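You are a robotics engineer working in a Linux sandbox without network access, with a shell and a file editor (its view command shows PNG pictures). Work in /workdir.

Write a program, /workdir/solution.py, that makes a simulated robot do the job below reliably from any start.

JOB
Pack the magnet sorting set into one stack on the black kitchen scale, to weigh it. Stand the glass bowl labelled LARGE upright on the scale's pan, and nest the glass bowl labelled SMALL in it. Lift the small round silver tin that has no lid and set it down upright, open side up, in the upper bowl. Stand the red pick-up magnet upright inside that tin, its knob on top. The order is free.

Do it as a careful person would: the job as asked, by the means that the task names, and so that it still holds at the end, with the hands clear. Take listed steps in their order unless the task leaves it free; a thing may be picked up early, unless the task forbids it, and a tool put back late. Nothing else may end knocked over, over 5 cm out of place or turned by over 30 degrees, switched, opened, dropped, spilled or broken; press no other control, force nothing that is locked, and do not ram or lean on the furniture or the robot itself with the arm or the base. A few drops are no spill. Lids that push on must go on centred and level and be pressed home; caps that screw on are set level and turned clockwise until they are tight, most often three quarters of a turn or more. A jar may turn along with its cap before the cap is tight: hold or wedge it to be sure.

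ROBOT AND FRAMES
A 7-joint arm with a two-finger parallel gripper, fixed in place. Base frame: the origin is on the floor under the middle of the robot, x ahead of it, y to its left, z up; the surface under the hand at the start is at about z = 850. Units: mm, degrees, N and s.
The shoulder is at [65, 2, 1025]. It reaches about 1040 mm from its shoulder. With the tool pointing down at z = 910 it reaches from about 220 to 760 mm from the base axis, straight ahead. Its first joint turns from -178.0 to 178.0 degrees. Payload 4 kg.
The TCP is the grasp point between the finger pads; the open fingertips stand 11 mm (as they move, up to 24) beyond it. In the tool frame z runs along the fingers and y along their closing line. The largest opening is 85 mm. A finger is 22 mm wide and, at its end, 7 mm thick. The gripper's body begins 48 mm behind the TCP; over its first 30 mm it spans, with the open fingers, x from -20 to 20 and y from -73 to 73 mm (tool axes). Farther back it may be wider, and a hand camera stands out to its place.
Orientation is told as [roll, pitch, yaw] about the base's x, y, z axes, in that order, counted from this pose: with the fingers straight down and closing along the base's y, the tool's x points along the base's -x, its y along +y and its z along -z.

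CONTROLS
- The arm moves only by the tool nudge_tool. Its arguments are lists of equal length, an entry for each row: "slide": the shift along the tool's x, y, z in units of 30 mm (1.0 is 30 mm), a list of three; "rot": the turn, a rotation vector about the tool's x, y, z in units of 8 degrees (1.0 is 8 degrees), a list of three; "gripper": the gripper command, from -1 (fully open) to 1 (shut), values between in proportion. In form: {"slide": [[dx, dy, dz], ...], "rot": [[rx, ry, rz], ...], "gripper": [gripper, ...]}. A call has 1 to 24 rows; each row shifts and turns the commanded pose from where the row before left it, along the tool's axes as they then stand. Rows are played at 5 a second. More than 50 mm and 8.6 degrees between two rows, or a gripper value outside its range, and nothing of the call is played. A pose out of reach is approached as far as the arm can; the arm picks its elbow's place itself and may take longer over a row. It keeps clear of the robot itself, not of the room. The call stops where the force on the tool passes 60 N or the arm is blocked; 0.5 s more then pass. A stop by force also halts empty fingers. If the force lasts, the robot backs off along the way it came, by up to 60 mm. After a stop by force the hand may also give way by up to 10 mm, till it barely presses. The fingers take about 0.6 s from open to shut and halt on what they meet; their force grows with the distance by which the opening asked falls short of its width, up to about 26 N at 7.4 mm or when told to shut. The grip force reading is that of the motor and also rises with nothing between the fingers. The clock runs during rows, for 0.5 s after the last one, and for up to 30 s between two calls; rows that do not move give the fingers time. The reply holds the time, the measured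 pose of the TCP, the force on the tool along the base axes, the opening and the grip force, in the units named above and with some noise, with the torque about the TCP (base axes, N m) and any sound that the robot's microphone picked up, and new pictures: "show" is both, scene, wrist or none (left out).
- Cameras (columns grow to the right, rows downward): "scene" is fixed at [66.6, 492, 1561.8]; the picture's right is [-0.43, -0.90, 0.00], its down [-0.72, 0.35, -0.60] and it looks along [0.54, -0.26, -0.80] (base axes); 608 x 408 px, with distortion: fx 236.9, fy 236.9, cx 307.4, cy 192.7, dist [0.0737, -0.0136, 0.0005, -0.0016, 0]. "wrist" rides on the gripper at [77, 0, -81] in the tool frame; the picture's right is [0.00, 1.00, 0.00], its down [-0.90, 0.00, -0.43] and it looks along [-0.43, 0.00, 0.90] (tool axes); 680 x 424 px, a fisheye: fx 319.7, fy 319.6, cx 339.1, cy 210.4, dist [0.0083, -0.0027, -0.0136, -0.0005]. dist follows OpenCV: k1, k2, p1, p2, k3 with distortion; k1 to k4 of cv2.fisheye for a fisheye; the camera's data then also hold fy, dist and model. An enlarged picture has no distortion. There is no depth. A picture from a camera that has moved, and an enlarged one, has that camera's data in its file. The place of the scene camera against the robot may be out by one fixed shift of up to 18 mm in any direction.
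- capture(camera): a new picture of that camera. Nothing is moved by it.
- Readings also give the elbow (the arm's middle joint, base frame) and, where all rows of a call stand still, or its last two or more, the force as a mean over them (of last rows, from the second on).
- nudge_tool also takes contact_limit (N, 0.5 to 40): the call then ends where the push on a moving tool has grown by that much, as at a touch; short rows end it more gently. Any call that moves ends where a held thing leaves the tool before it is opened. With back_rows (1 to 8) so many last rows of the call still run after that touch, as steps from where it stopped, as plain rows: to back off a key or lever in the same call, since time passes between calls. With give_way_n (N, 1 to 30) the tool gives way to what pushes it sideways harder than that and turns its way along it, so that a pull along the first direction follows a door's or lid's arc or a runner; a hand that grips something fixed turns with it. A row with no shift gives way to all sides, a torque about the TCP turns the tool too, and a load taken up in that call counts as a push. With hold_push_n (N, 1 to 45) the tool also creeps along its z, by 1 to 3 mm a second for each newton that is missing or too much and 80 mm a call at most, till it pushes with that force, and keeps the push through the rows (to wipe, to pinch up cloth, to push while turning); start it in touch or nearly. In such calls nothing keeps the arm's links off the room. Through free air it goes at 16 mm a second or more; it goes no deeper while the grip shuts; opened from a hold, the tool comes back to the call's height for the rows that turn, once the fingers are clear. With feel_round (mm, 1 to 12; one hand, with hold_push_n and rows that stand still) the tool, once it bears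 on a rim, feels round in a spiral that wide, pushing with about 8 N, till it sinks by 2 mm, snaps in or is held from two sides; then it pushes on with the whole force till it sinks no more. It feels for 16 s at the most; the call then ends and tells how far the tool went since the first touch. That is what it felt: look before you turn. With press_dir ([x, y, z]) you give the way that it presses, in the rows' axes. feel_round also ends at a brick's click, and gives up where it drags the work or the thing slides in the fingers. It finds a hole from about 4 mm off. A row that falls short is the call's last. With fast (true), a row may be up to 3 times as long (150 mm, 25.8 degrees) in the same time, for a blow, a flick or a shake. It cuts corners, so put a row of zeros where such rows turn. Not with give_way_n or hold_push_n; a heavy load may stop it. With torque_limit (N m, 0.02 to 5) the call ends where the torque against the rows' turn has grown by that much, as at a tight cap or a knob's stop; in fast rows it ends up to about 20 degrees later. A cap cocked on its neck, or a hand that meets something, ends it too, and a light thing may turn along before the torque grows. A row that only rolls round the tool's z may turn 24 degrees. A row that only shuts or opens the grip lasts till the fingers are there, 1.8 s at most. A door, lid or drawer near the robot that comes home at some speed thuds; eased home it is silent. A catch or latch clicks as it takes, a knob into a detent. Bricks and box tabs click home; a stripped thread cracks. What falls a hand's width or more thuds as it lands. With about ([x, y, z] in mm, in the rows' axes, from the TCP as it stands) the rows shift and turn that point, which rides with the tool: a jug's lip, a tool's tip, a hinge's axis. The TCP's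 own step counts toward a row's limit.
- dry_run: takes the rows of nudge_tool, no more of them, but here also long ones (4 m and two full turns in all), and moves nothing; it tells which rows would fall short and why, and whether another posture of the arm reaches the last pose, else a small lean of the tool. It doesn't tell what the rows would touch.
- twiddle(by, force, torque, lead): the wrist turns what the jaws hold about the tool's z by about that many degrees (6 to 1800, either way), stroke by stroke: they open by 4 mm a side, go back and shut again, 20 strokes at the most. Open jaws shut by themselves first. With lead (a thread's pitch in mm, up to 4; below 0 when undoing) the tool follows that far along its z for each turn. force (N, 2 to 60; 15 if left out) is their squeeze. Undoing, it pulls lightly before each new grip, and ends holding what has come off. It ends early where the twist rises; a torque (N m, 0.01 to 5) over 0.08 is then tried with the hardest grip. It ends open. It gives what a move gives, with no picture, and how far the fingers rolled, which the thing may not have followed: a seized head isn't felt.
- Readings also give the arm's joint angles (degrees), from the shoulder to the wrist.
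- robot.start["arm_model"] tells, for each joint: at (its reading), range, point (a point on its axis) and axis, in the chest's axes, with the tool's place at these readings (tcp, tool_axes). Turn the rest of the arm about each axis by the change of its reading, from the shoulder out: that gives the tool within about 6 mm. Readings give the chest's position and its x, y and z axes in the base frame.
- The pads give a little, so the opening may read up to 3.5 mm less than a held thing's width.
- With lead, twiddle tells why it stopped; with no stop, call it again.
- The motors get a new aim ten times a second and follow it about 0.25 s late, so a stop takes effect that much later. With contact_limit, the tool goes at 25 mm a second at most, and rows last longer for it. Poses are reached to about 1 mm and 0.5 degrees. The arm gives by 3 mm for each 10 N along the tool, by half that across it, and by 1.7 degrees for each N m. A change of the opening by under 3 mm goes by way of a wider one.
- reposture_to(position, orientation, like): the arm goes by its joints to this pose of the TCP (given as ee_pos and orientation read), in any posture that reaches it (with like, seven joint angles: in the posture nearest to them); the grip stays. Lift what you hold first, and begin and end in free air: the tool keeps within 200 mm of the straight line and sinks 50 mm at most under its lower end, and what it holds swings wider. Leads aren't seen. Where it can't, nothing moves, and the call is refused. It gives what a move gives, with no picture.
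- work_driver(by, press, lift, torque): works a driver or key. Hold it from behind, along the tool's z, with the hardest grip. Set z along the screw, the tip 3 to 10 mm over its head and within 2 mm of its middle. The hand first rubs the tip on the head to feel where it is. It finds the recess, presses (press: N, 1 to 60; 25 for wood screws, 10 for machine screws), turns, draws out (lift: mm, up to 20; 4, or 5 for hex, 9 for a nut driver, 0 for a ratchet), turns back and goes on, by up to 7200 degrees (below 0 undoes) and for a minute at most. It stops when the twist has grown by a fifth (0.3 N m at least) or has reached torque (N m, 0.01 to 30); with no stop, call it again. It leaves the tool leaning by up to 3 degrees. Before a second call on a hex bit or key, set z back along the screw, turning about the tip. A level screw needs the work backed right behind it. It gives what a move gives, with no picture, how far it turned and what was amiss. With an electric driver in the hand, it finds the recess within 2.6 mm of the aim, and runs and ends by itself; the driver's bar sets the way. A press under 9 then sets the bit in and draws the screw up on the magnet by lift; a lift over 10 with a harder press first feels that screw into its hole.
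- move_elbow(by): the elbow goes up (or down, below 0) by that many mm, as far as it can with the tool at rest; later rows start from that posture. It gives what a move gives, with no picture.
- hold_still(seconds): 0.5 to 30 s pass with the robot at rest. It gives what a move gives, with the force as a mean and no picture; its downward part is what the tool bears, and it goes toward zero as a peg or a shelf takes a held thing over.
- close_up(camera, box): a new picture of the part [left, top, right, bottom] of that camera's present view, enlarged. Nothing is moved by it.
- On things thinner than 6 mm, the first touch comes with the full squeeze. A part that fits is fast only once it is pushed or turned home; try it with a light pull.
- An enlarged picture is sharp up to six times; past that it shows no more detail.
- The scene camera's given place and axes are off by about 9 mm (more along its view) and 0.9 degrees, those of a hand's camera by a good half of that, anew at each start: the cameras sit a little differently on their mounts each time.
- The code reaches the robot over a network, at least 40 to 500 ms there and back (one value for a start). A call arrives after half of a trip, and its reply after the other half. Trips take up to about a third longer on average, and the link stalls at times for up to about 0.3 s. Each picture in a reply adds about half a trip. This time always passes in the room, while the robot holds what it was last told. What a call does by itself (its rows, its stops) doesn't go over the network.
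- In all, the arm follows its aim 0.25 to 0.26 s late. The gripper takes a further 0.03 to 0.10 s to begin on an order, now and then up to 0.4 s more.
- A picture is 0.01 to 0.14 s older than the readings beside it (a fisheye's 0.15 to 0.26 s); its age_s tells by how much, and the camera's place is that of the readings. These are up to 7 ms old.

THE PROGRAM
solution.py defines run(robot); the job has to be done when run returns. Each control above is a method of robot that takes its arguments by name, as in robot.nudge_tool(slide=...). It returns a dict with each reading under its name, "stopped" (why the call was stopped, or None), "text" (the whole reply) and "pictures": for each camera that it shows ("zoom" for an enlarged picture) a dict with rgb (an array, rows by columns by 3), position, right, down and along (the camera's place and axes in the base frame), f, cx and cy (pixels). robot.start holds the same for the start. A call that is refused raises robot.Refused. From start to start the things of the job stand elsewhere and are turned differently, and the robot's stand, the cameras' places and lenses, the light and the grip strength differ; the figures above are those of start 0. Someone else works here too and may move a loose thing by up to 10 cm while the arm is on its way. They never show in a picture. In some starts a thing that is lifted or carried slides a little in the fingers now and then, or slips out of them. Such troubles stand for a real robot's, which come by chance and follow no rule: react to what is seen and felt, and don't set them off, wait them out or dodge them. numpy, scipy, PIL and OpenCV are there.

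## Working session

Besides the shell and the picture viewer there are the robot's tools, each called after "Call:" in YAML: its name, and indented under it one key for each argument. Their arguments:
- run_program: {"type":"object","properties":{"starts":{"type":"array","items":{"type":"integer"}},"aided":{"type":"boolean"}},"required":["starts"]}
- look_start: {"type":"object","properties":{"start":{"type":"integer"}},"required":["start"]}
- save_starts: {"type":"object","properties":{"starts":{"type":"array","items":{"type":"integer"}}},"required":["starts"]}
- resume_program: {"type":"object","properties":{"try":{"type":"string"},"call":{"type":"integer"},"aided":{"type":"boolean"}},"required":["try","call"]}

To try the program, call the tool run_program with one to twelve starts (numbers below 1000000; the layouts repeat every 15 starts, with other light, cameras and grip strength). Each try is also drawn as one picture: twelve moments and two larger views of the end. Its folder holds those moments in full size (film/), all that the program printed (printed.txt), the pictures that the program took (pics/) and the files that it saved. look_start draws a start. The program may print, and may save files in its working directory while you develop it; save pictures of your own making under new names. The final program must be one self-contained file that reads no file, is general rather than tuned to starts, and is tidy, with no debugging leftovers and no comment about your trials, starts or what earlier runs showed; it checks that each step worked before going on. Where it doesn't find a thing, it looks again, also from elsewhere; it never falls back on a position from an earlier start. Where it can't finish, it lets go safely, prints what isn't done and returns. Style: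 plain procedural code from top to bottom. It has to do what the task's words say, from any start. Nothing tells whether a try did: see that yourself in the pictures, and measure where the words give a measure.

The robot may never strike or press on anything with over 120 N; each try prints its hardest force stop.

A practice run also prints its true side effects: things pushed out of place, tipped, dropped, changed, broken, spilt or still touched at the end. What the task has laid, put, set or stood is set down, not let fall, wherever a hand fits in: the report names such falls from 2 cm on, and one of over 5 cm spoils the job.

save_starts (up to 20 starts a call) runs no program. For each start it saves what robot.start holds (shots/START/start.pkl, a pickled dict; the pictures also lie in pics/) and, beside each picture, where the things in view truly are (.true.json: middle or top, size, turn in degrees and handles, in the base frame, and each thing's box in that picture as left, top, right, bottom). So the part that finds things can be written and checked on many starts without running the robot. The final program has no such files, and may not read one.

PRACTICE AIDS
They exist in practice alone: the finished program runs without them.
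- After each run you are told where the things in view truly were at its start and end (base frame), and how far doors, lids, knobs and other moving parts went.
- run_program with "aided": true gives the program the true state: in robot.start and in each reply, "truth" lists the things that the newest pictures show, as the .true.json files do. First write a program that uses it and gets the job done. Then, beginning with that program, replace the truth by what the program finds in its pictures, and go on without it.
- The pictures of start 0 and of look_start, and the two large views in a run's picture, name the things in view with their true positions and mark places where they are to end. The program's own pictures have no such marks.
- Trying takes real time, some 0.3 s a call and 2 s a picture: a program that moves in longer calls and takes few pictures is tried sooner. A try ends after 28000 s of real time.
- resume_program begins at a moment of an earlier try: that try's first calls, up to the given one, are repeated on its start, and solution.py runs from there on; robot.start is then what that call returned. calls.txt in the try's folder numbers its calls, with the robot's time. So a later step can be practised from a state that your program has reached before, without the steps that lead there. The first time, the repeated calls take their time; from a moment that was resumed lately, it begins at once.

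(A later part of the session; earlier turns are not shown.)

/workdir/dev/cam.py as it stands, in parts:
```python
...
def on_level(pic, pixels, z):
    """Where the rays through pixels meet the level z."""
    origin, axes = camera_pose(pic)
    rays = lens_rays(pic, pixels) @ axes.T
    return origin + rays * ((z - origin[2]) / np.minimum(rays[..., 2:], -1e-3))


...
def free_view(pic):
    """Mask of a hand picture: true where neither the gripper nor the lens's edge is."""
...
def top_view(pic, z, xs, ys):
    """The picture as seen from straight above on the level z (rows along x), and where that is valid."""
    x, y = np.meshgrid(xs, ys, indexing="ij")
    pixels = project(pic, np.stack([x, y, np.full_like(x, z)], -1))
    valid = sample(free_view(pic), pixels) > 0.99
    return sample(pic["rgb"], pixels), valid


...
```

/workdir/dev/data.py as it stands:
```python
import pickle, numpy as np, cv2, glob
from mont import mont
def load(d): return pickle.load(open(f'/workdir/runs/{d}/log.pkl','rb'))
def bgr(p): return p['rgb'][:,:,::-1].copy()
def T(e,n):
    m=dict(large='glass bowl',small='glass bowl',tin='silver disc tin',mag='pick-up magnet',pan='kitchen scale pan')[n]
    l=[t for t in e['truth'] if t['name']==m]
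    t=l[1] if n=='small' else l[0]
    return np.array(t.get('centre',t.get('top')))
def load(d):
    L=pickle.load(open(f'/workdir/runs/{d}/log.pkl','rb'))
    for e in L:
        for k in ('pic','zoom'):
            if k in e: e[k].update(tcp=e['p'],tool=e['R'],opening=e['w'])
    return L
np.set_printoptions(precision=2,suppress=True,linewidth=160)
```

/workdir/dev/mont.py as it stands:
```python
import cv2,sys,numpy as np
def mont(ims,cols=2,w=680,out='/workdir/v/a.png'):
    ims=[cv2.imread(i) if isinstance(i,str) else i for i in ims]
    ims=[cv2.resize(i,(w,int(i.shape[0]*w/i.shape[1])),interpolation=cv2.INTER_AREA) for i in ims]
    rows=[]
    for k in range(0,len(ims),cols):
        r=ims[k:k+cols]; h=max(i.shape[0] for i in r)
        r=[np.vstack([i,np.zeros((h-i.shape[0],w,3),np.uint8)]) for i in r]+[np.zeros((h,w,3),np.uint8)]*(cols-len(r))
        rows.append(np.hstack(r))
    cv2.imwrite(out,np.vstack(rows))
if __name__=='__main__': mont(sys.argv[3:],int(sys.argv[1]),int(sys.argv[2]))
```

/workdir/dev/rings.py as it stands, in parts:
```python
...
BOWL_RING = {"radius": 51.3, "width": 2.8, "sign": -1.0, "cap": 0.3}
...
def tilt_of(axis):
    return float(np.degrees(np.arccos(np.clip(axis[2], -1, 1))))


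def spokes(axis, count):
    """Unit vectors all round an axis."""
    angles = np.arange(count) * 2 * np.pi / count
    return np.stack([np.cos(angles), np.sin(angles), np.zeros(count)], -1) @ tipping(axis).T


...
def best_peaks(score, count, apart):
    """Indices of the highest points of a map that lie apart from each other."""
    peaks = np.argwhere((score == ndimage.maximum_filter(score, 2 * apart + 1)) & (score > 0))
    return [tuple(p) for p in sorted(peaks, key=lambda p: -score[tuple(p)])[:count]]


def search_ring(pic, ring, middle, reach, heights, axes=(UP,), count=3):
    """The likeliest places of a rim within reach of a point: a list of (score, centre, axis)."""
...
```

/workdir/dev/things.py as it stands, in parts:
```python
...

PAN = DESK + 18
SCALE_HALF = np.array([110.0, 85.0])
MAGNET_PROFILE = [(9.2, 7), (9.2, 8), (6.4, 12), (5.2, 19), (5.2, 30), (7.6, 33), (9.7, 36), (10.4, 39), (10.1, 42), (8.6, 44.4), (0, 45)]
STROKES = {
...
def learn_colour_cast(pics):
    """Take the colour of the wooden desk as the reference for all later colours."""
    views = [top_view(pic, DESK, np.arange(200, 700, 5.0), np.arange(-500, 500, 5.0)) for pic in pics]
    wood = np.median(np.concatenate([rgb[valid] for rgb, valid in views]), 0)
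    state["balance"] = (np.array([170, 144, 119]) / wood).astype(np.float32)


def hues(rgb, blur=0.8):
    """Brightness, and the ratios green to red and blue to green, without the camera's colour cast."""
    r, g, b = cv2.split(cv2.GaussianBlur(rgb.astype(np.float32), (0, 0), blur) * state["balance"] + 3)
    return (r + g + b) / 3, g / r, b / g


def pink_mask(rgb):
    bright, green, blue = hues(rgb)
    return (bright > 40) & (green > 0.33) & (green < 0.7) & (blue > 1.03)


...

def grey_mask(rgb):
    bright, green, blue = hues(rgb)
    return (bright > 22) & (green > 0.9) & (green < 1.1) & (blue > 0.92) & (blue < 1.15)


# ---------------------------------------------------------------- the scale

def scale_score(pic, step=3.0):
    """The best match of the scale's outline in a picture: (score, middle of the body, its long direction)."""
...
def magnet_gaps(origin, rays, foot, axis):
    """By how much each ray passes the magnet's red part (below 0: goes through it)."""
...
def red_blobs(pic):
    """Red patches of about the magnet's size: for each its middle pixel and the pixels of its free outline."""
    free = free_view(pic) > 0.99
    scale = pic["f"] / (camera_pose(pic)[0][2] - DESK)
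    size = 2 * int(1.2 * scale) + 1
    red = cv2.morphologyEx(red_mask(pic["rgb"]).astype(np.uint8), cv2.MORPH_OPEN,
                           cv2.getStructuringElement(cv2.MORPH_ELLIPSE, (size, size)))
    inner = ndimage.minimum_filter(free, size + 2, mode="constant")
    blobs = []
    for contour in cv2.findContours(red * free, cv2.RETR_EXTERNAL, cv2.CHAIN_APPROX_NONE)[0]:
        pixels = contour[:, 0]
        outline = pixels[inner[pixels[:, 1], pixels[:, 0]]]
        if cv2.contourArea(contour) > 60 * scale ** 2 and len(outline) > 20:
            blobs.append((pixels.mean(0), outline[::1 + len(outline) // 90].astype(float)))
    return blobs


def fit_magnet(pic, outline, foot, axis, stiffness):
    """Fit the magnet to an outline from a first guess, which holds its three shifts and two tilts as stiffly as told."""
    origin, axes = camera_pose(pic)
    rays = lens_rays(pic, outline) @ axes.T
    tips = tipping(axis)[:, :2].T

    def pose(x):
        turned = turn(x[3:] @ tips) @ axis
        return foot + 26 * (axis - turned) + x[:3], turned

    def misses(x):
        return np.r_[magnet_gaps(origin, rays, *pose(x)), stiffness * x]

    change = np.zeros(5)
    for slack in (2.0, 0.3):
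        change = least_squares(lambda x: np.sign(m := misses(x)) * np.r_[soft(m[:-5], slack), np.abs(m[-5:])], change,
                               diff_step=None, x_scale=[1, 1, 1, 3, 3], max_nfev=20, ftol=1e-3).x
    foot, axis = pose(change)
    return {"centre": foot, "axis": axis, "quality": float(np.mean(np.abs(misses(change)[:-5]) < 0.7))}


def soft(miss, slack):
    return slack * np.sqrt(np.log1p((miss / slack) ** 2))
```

View /workdir/v/a.png

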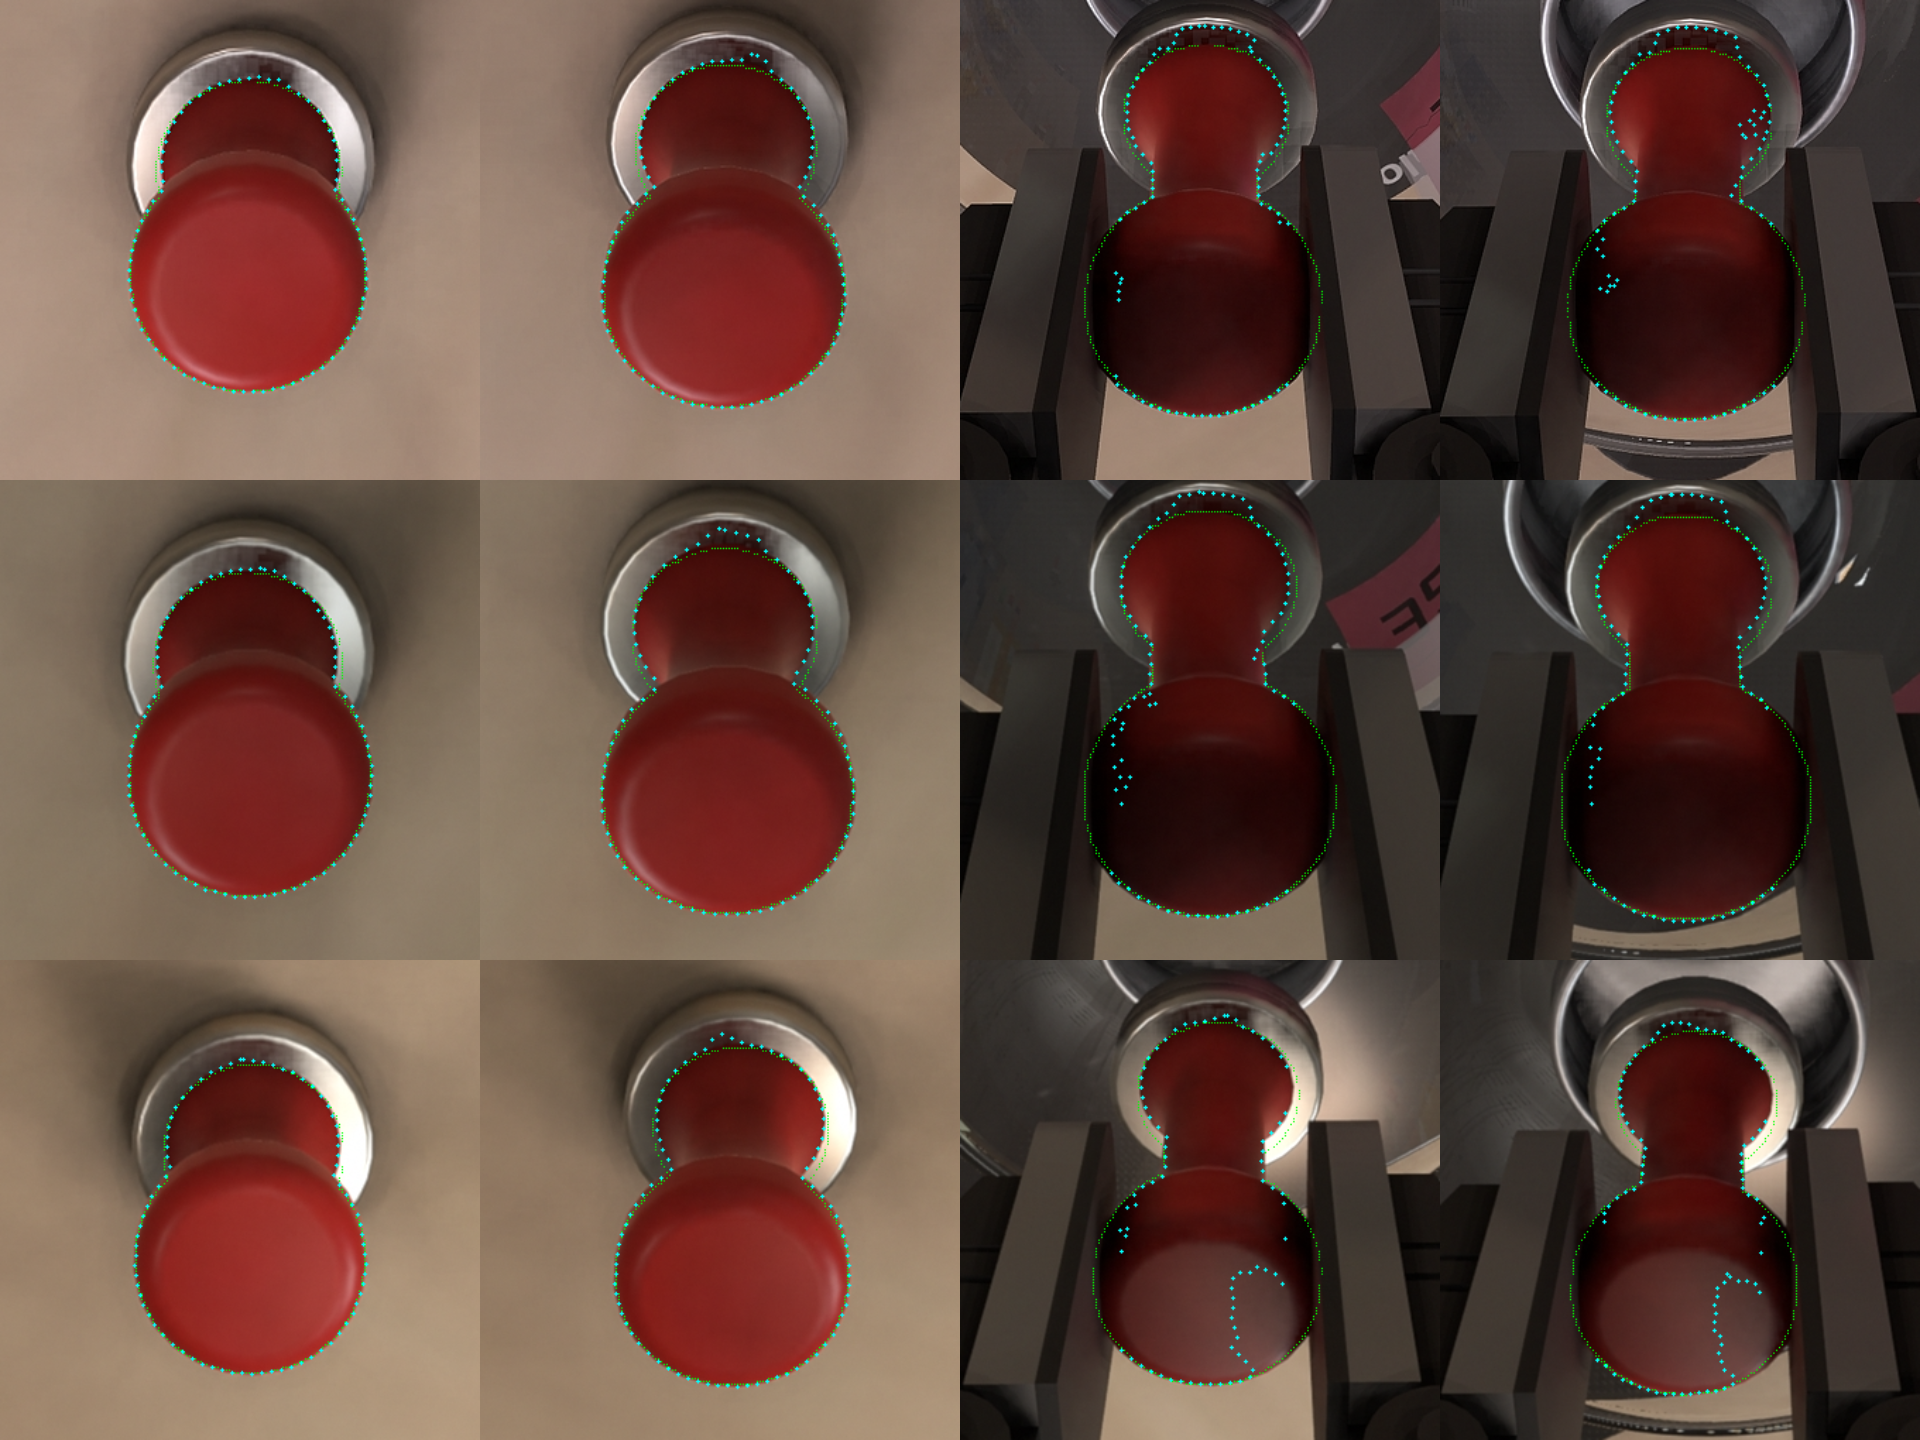

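```bash
cd /workdir/dev; python3 - <<'E'
s=open('things.py').read()
s=s.replace("(9.2, 7), (9.2, 8), (6.4, 12)","(8.9, 7), (8.9, 7.8), (6.2, 12)")
s=s.replace("""        outline = pixels[inner[pixels[:, 1], pixels[:, 0]]]
""","""        outline = pixels[crisp[pixels[:, 1], pixels[:, 0]]]
""")
s=s.replace("""    inner = ndimage.minimum_filter(free, size + 2, mode="constant")
""","""    slope = ndimage.gaussian_gradient_magnitude(np.log(hues(pic["rgb"])[1]), 1.0)
    crisp = ndimage.minimum_filter(free, size + 2, mode="constant") & (ndimage.maximum_filter(slope, 3) > CRISP)
""")
s=s.replace("PAN = DESK","CRISP=0.07\nPAN = DESK")
a=s.index("    change = np.zeros(5)\n    for slack"); b=s.index("def soft(")
s=s[:a]+'''    change = np.zeros(5)
    for slack in (4, 4, 2, 2, 1, 1, 0.5, 0.5, 0.3, 0.3, 0.3):
        gaps = misses(change)
        slopes = np.column_stack([(misses(change + d) - misses(change - d)) / 0.5 for d in 0.25 * np.eye(5)])
        trust = 1 / (1 + (gaps / slack) ** 2)
        stiff = np.diag(np.square(stiffness))
        step = np.linalg.solve(slopes.T @ (slopes * trust[:, None]) + stiff + 0.002 * np.eye(5),
                               slopes.T @ (trust * gaps) + stiff @ change)
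        change = change - step / max(1.0, np.abs(step / [8, 8, 8, 20, 20]).max())
    centre, turned = pose(change)
    return {"centre": centre, "axis": turned, "quality": float(np.mean(np.abs(misses(change)) < 0.7))}
'''
s=s.replace("return np.r_[magnet_gaps(origin, rays, *pose(x)), stiffness * x]","return magnet_gaps(origin, rays, *pose(x))")
open('things.py','w').write(s)
E
for c in 0.05 0.08 0.11; do sed -i "s/^CRISP=.*/CRISP=$c/" things.py; python3 t11.py; done
```

```text
0.12406361719657635
look_mag   med [ 0.58  0.28  1.2   0.88  1.    1.11 -0.51  0.97] sd [0.85 1.   0.61 0.76 0.03 0.83 0.89 0.03] minq [0.9  0.88]
hover_mag  med [ 0.11  0.61  1.82  1.18  0.98  1.08 -0.8   0.94] sd [0.98 0.81 0.57 0.91 0.03 0.81 0.69 0.03] minq [0.9  0.88]
at_mag     med [ 0.29 -0.42 -1.91  3.29  0.95  0.66 -0.56  0.88] sd [0.58 0.62 0.82 0.91 0.04 0.71 0.6  0.06] minq [0.86 0.76]
held_mag   med [-0.52  0.18 -0.62  3.28  0.82  0.61 -0.09  0.74] sd [0.77 1.13 1.2  1.2  0.05 0.73 0.53 0.07] minq [0.77 0.58]
over_mag   med [-0.78  0.93  0.24  2.95  0.9   0.38 -0.1   0.8 ] sd [1.2  0.86 0.85 1.45 0.06 0.62 0.62 0.13] minq [0.77 0.36]
low_mag    med [-1.08  1.23  1.1   3.34  0.88  0.85 -0.14  0.78] sd [1.2  1.1  0.87 1.28 0.06 0.57 0.76 0.1 ] minq [0.73 0.44]
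down_mag   med [-0.19 -0.05  0.1   1.13  0.94  0.   -0.24  0.92] sd [0.69 1.03 1.08 1.19 0.05 0.54 0.55 0.09] minq [0.75 0.67]
after_mag  med [-0.12  1.21  3.62  1.27  0.96  0.92 -0.47  0.91] sd [0.65 0.54 0.55 0.7  0.02 0.49 0.58 0.08] minq [0.93 0.65]
0.13297804059653445
look_mag   med [ 0.58  0.28  1.32  0.86  1.    1.11 -0.51  0.97] sd [0.82 0.98 0.53 0.71 0.02 0.83 0.89 0.03] minq [0.94 0.89]
hover_mag  med [ 0.12  0.52  1.83  1.1   0.99  1.09 -0.8   0.95] sd [0.94 0.8  0.54 0.89 0.04 0.8  0.69 0.03] minq [0.87 0.88]
at_mag     med [ 0.32 -0.41 -1.81  3.11  0.95  0.65 -0.56  0.89] sd [0.5  0.58 0.78 0.89 0.03 0.72 0.65 0.06] minq [0.89 0.77]
held_mag   med [-0.31  0.5  -0.2   2.99  0.87  0.6  -0.13  0.8 ] sd [1.02 0.92 0.94 1.2  0.05 0.73 0.51 0.09] minq [0.8  0.55]
over_mag   med [-1.    1.25  0.29  3.27  0.93  0.41 -0.12  0.84] sd [1.31 0.98 0.96 1.37 0.05 0.64 0.61 0.12] minq [0.84 0.41]
low_mag    med [-0.97  1.02  1.08  3.17  0.92  0.88 -0.14  0.84] sd [1.22 1.04 0.78 1.33 0.03 0.58 0.75 0.11] minq [0.86 0.44]
down_mag   med [-0.1  -0.21 -0.14  1.23  0.94  0.   -0.25  0.92] sd [0.73 1.11 1.53 1.44 0.05 0.53 0.56 0.09] minq [0.76 0.67]
after_mag  med [-0.12  1.2   3.73  1.14  0.96  0.92 -0.45  0.91] sd [0.71 0.61 0.56 0.59 0.03 0.49 0.58 0.08] minq [0.9  0.65]
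0.12401143846840694
look_mag   med [ 0.55  0.27  1.18  0.86  1.    1.1  -0.5   0.99] sd [0.76 0.96 0.41 0.68 0.02 0.84 0.9  0.03] minq [0.93 0.9 ]
hover_mag  med [ 0.13  0.43  1.61  1.17  1.    1.09 -0.84  0.96] sd [0.95 0.83 0.63 0.86 0.04 0.81 0.7  0.03] minq [0.87 0.89]
at_mag     med [ 0.34 -0.44 -1.57  3.05  0.95  0.63 -0.58  0.89] sd [0.54 0.6  0.74 0.9  0.03 0.72 0.65 0.07] minq [0.89 0.75]
held_mag   med [-0.29  0.36 -0.38  2.75  0.88  0.66 -0.16  0.83] sd [1.   0.9  0.7  1.19 0.04 0.72 0.52 0.08] minq [0.82 0.58]
over_mag   med [-0.52  0.73  0.25  2.7   0.93  0.38 -0.12  0.88] sd [1.29 0.81 0.84 1.42 0.05 0.62 0.6  0.11] minq [0.86 0.49]
low_mag    med [-1.07  1.06  0.79  2.75  0.92  0.91 -0.15  0.86] sd [1.03 1.1  0.71 1.08 0.05 0.59 0.74 0.1 ] minq [0.83 0.53]
down_mag   med [-0.13 -0.13 -0.    1.21  0.94  0.   -0.24  0.94] sd [0.65 1.01 1.06 1.33 0.06 0.53 0.57 0.09] minq [0.72 0.67]
after_mag  med [-0.12  1.1   3.88  1.15  0.96  0.92 -0.48  0.91] sd [0.75 0.61 0.59 0.6  0.03 0.49 0.58 0.08] minq [0.9  0.65]
```

```bash
cd /workdir/dev; python3 - <<'E'
s=open('things.py').read()
s=s.replace("CRISP=0.11\n","").replace("> CRISP","> 0.1")
a=s.index("def grey_mask"); b=s.index("# ---------------------------------------------------------------- the scale")
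s=s[:a]+s[b:]
s+='''

def magnets_in(pic, near, reach, level=DESK):
    """Fits of the magnet, standing or else lying, to the red patches within reach of a point."""
    fits = []
    for middle, outline in red_blobs(pic):
        point = on_level(pic, middle, level + 30)
        if np.linalg.norm((point - near)[:2]) > reach:
            continue
        fit = fit_magnet(pic, outline, point - 30 * UP, UP, [0.02, 0.02, 0.1, 0.1, 0.1])
        if fit["quality"] < 0.85 or tilt_of(fit["axis"]) > 10:
            point = on_level(pic, middle, level + 12)
            lying = [fit_magnet(pic, outline, point - 28 * way, way, [0.02, 0.02, 0.1, 0.03, 0.03]) for way in spokes(UP, 6)]
            fit = max([fit] + lying, key=lambda f: f["quality"])
        fits.append(fit)
    return fits


# ---------------------------------------------------------------- sightings from afar

def bowl_sightings(pic):
    """Dark rims next to pink patches."""
    pink = cv2.dilate((pink_mask(pic["rgb"]) * free_view(pic)).astype(np.uint8), np.ones((5, 5)))
    _, _, stats, middles = cv2.connectedComponentsWithStats(pink)
    patches = sorted(zip(stats[1:, cv2.CC_STAT_AREA], middles[1:].tolist()), reverse=True)[:5]
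    points = [on_level(pic, middle, DESK + 50) for area, middle in patches if area > 50]
    return [(score, centre) for point in points if on_desk(point, 60)
            for score, centre, _ in search_ring(pic, BOWL_RING, point, 65, DESK + np.array([55, 67, 80]), count=1)]


def tin_sightings(pic, step=2.0):
    """Round grey patches of the tin's size on a ground that isn't grey."""
    xs, ys = np.arange(100, 950, step), np.arange(-850, 850, step)
    rgb, valid = top_view(pic, DESK + 22, xs, ys)
    bright, green, blue = hues(rgb)
    radius = np.hypot(*np.mgrid[-40:40.1:step, -40:40.1:step])
    disc, ground = (np.float32(m / m.sum()) for m in (radius < 18, (radius > 27) & (radius < 38)))
    greyness = np.minimum(green * blue, 2 - green * blue).clip(0.6, 0.98) * np.clip(bright / 45, 0.75, 1)
    around = cv2.filter2D(greyness, -1, ground)
    spread = np.sqrt(np.abs(cv2.filter2D(greyness ** 2, -1, ground) - around ** 2))
    score = 5 * (cv2.filter2D(greyness, -1, disc) - around - spread) * ndimage.minimum_filter(valid, 31)
    return [(float(score[r, c]), np.array([xs[r], ys[c], DESK + 25])) for r, c in best_peaks(score, 4, 12)]


def magnet_sightings(pic):
    return [(fit["quality"] - tilt_of(fit["axis"]) / 400, fit["centre"]) for fit in magnets_in(pic, pic["tcp"], 700)]


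def on_desk(point, margin=0):
    """Whether the arm can get at a point."""
    return point[0] > 120 - margin and np.hypot(point[0] - 60, point[1]) < 900 + margin


def sightings(name, pics):
    """The places that are worth a close look for a thing, the likeliest first."""
    finder = {"scale": lambda pic: [scale_score(pic)[:2]], "tin": tin_sightings, "magnet": magnet_sightings}
    found = [s for pic in pics for s in finder.get(name, bowl_sightings)(pic) if on_desk(s[1])]
    places = []
    for _, place in sorted(found, key=lambda s: -s[0]):
        if all(np.linalg.norm((place - other)[:2]) > 45 for other in places):
            places.append(place)
    state['dbg']=[round(max(s for s,p in found if p is q),2) for q in places]
    return places[:4]
'''
open('things.py','w').write(s)
E
cat > t14.py <<'E'
from data import *
from things import *
import time
M=pickle.load(open('mounts.pkl','rb'))
for d in M:
    L=load(d); state['mount']=M[d]; sv=[e for e in L if e['tag']=='survey']; pics=[e['pic'] for e in sv]; learn_colour_cast(pics)
    out=[]
    for name,ts in (('LARGE',('large','small')),('tin',('tin',)),('magnet',('mag',))):
        t=time.time(); pl=sightings(name,pics); e=[e for e in L if e['tag']=='scale'][0]
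        tr=[]
        for n in ts:
            for e in sv:
                try: tr.append(T(e,n))
                except Exception: pass
        out.append(name[:3]+' '+' '.join('%.2f/%.0f'%(s,min(np.linalg.norm((p-q)[:2]) for q in tr)) for s,p in zip(state['dbg'],pl))+' t%.1f'%(time.time()-t))
    print(d[4:].ljust(8),' | '.join(out))
E
time python3 t14.py
```

```text
start1   LAR 0.98/1 0.97/1 0.44/334 t0.4 | tin 0.72/1 0.57/412 0.39/365 0.36/333 t0.6 | mag 0.93/1 0.26/604 0.22/317 0.14/560 t3.2
start2   LAR 0.97/1 0.90/1 0.37/278 t0.2 | tin 0.79/1 0.57/432 0.39/400 0.37/280 t0.5 | mag 0.82/4 0.32/259 0.20/538 t3.0
start8   LAR 0.78/1 t0.1 | tin 0.75/808 0.70/673 0.63/5 0.41/711 t0.5 | mag 0.40/774 0.32/7 0.29/1056 0.25/40 t3.1
start10  LAR 0.97/1 0.90/3 0.37/261 t0.2 | tin 0.61/4 0.53/382 0.35/299 0.35/387 t0.5 | mag 0.91/3 0.37/438 0.33/366 t3.0
start11  LAR 0.98/1 0.98/2 0.41/331 0.35/377 t0.3 | tin 0.68/3 0.55/374 0.36/293 0.32/242 t0.5 | mag 0.93/1 0.39/605 0.31/562 0.28/428 t1.9
start12  LAR 0.98/1 0.95/3 0.43/333 t0.2 | tin 0.72/2 0.57/389 0.37/364 0.33/309 t0.5 | mag 0.77/4 0.21/505 0.19/516 0.15/141 t2.6
start13  LAR 0.98/1 0.96/1 0.39/324 0.37/286 t0.4 | tin 0.71/1 0.58/382 0.41/358 0.38/302 t0.5 | mag 0.94/2 0.42/552 0.27/499 0.20/394 t1.9
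start14  LAR 0.96/0 0.86/3 0.32/358 t0.2 | tin 0.69/1 0.57/365 0.57/405 0.51/669 t0.4 | mag 0.77/4 0.46/653 0.45/488 0.20/616 t1.8
start15  LAR 0.98/0 0.97/1 0.36/288 0.35/352 t0.2 | tin 0.78/0 0.57/374 0.40/295 0.36/542 t0.5 | mag 0.96/1 0.35/505 0.26/359 0.06/408 t2.2
start3   LAR 0.99/1 0.98/3 0.46/313 0.44/282 t0.3 | tin 0.74/3 0.53/437 0.33/346 0.32/357 t0.4 | mag 0.96/3 0.37/252 0.33/521 0.20/620 t2.3
start4   LAR 0.98/2 0.97/1 0.40/282 0.39/309 t0.2 | tin 0.64/3 0.52/398 0.32/258 0.32/313 t0.4 | mag 0.89/2 0.40/566 0.17/460 t1.7
start5   LAR 0.97/2 0.93/2 0.38/288 0.36/325 t0.4 | tin 0.68/2 0.55/408 0.40/349 0.37/331 t0.6 | mag 0.94/2 0.38/486 0.31/250 t1.8
start6   LAR 0.97/1 0.87/0 0.38/264 0.35/339 t0.2 | tin 0.75/1 0.45/397 0.44/346 0.38/338 t0.4 | mag 0.92/3 0.26/621 0.14/352 0.14/337 t1.7
start7   LAR 0.95/1 0.93/1 0.38/274 0.35/358 t0.3 | tin 0.69/2 0.56/671 0.49/422 0.31/342 t0.4 | mag 0.95/1 0.43/365 0.29/512 t1.8
start9   LAR 0.94/1 0.84/3 0.34/287 0.31/361 t0.2 | tin 0.74/3 0.58/435 0.41/354 0.39/296 t0.4 | mag 0.92/2 0.44/348 0.36/591 0.23/370 t1.8
real	0m47.039s
user	0m46.838s
sys	0m1.448s
```

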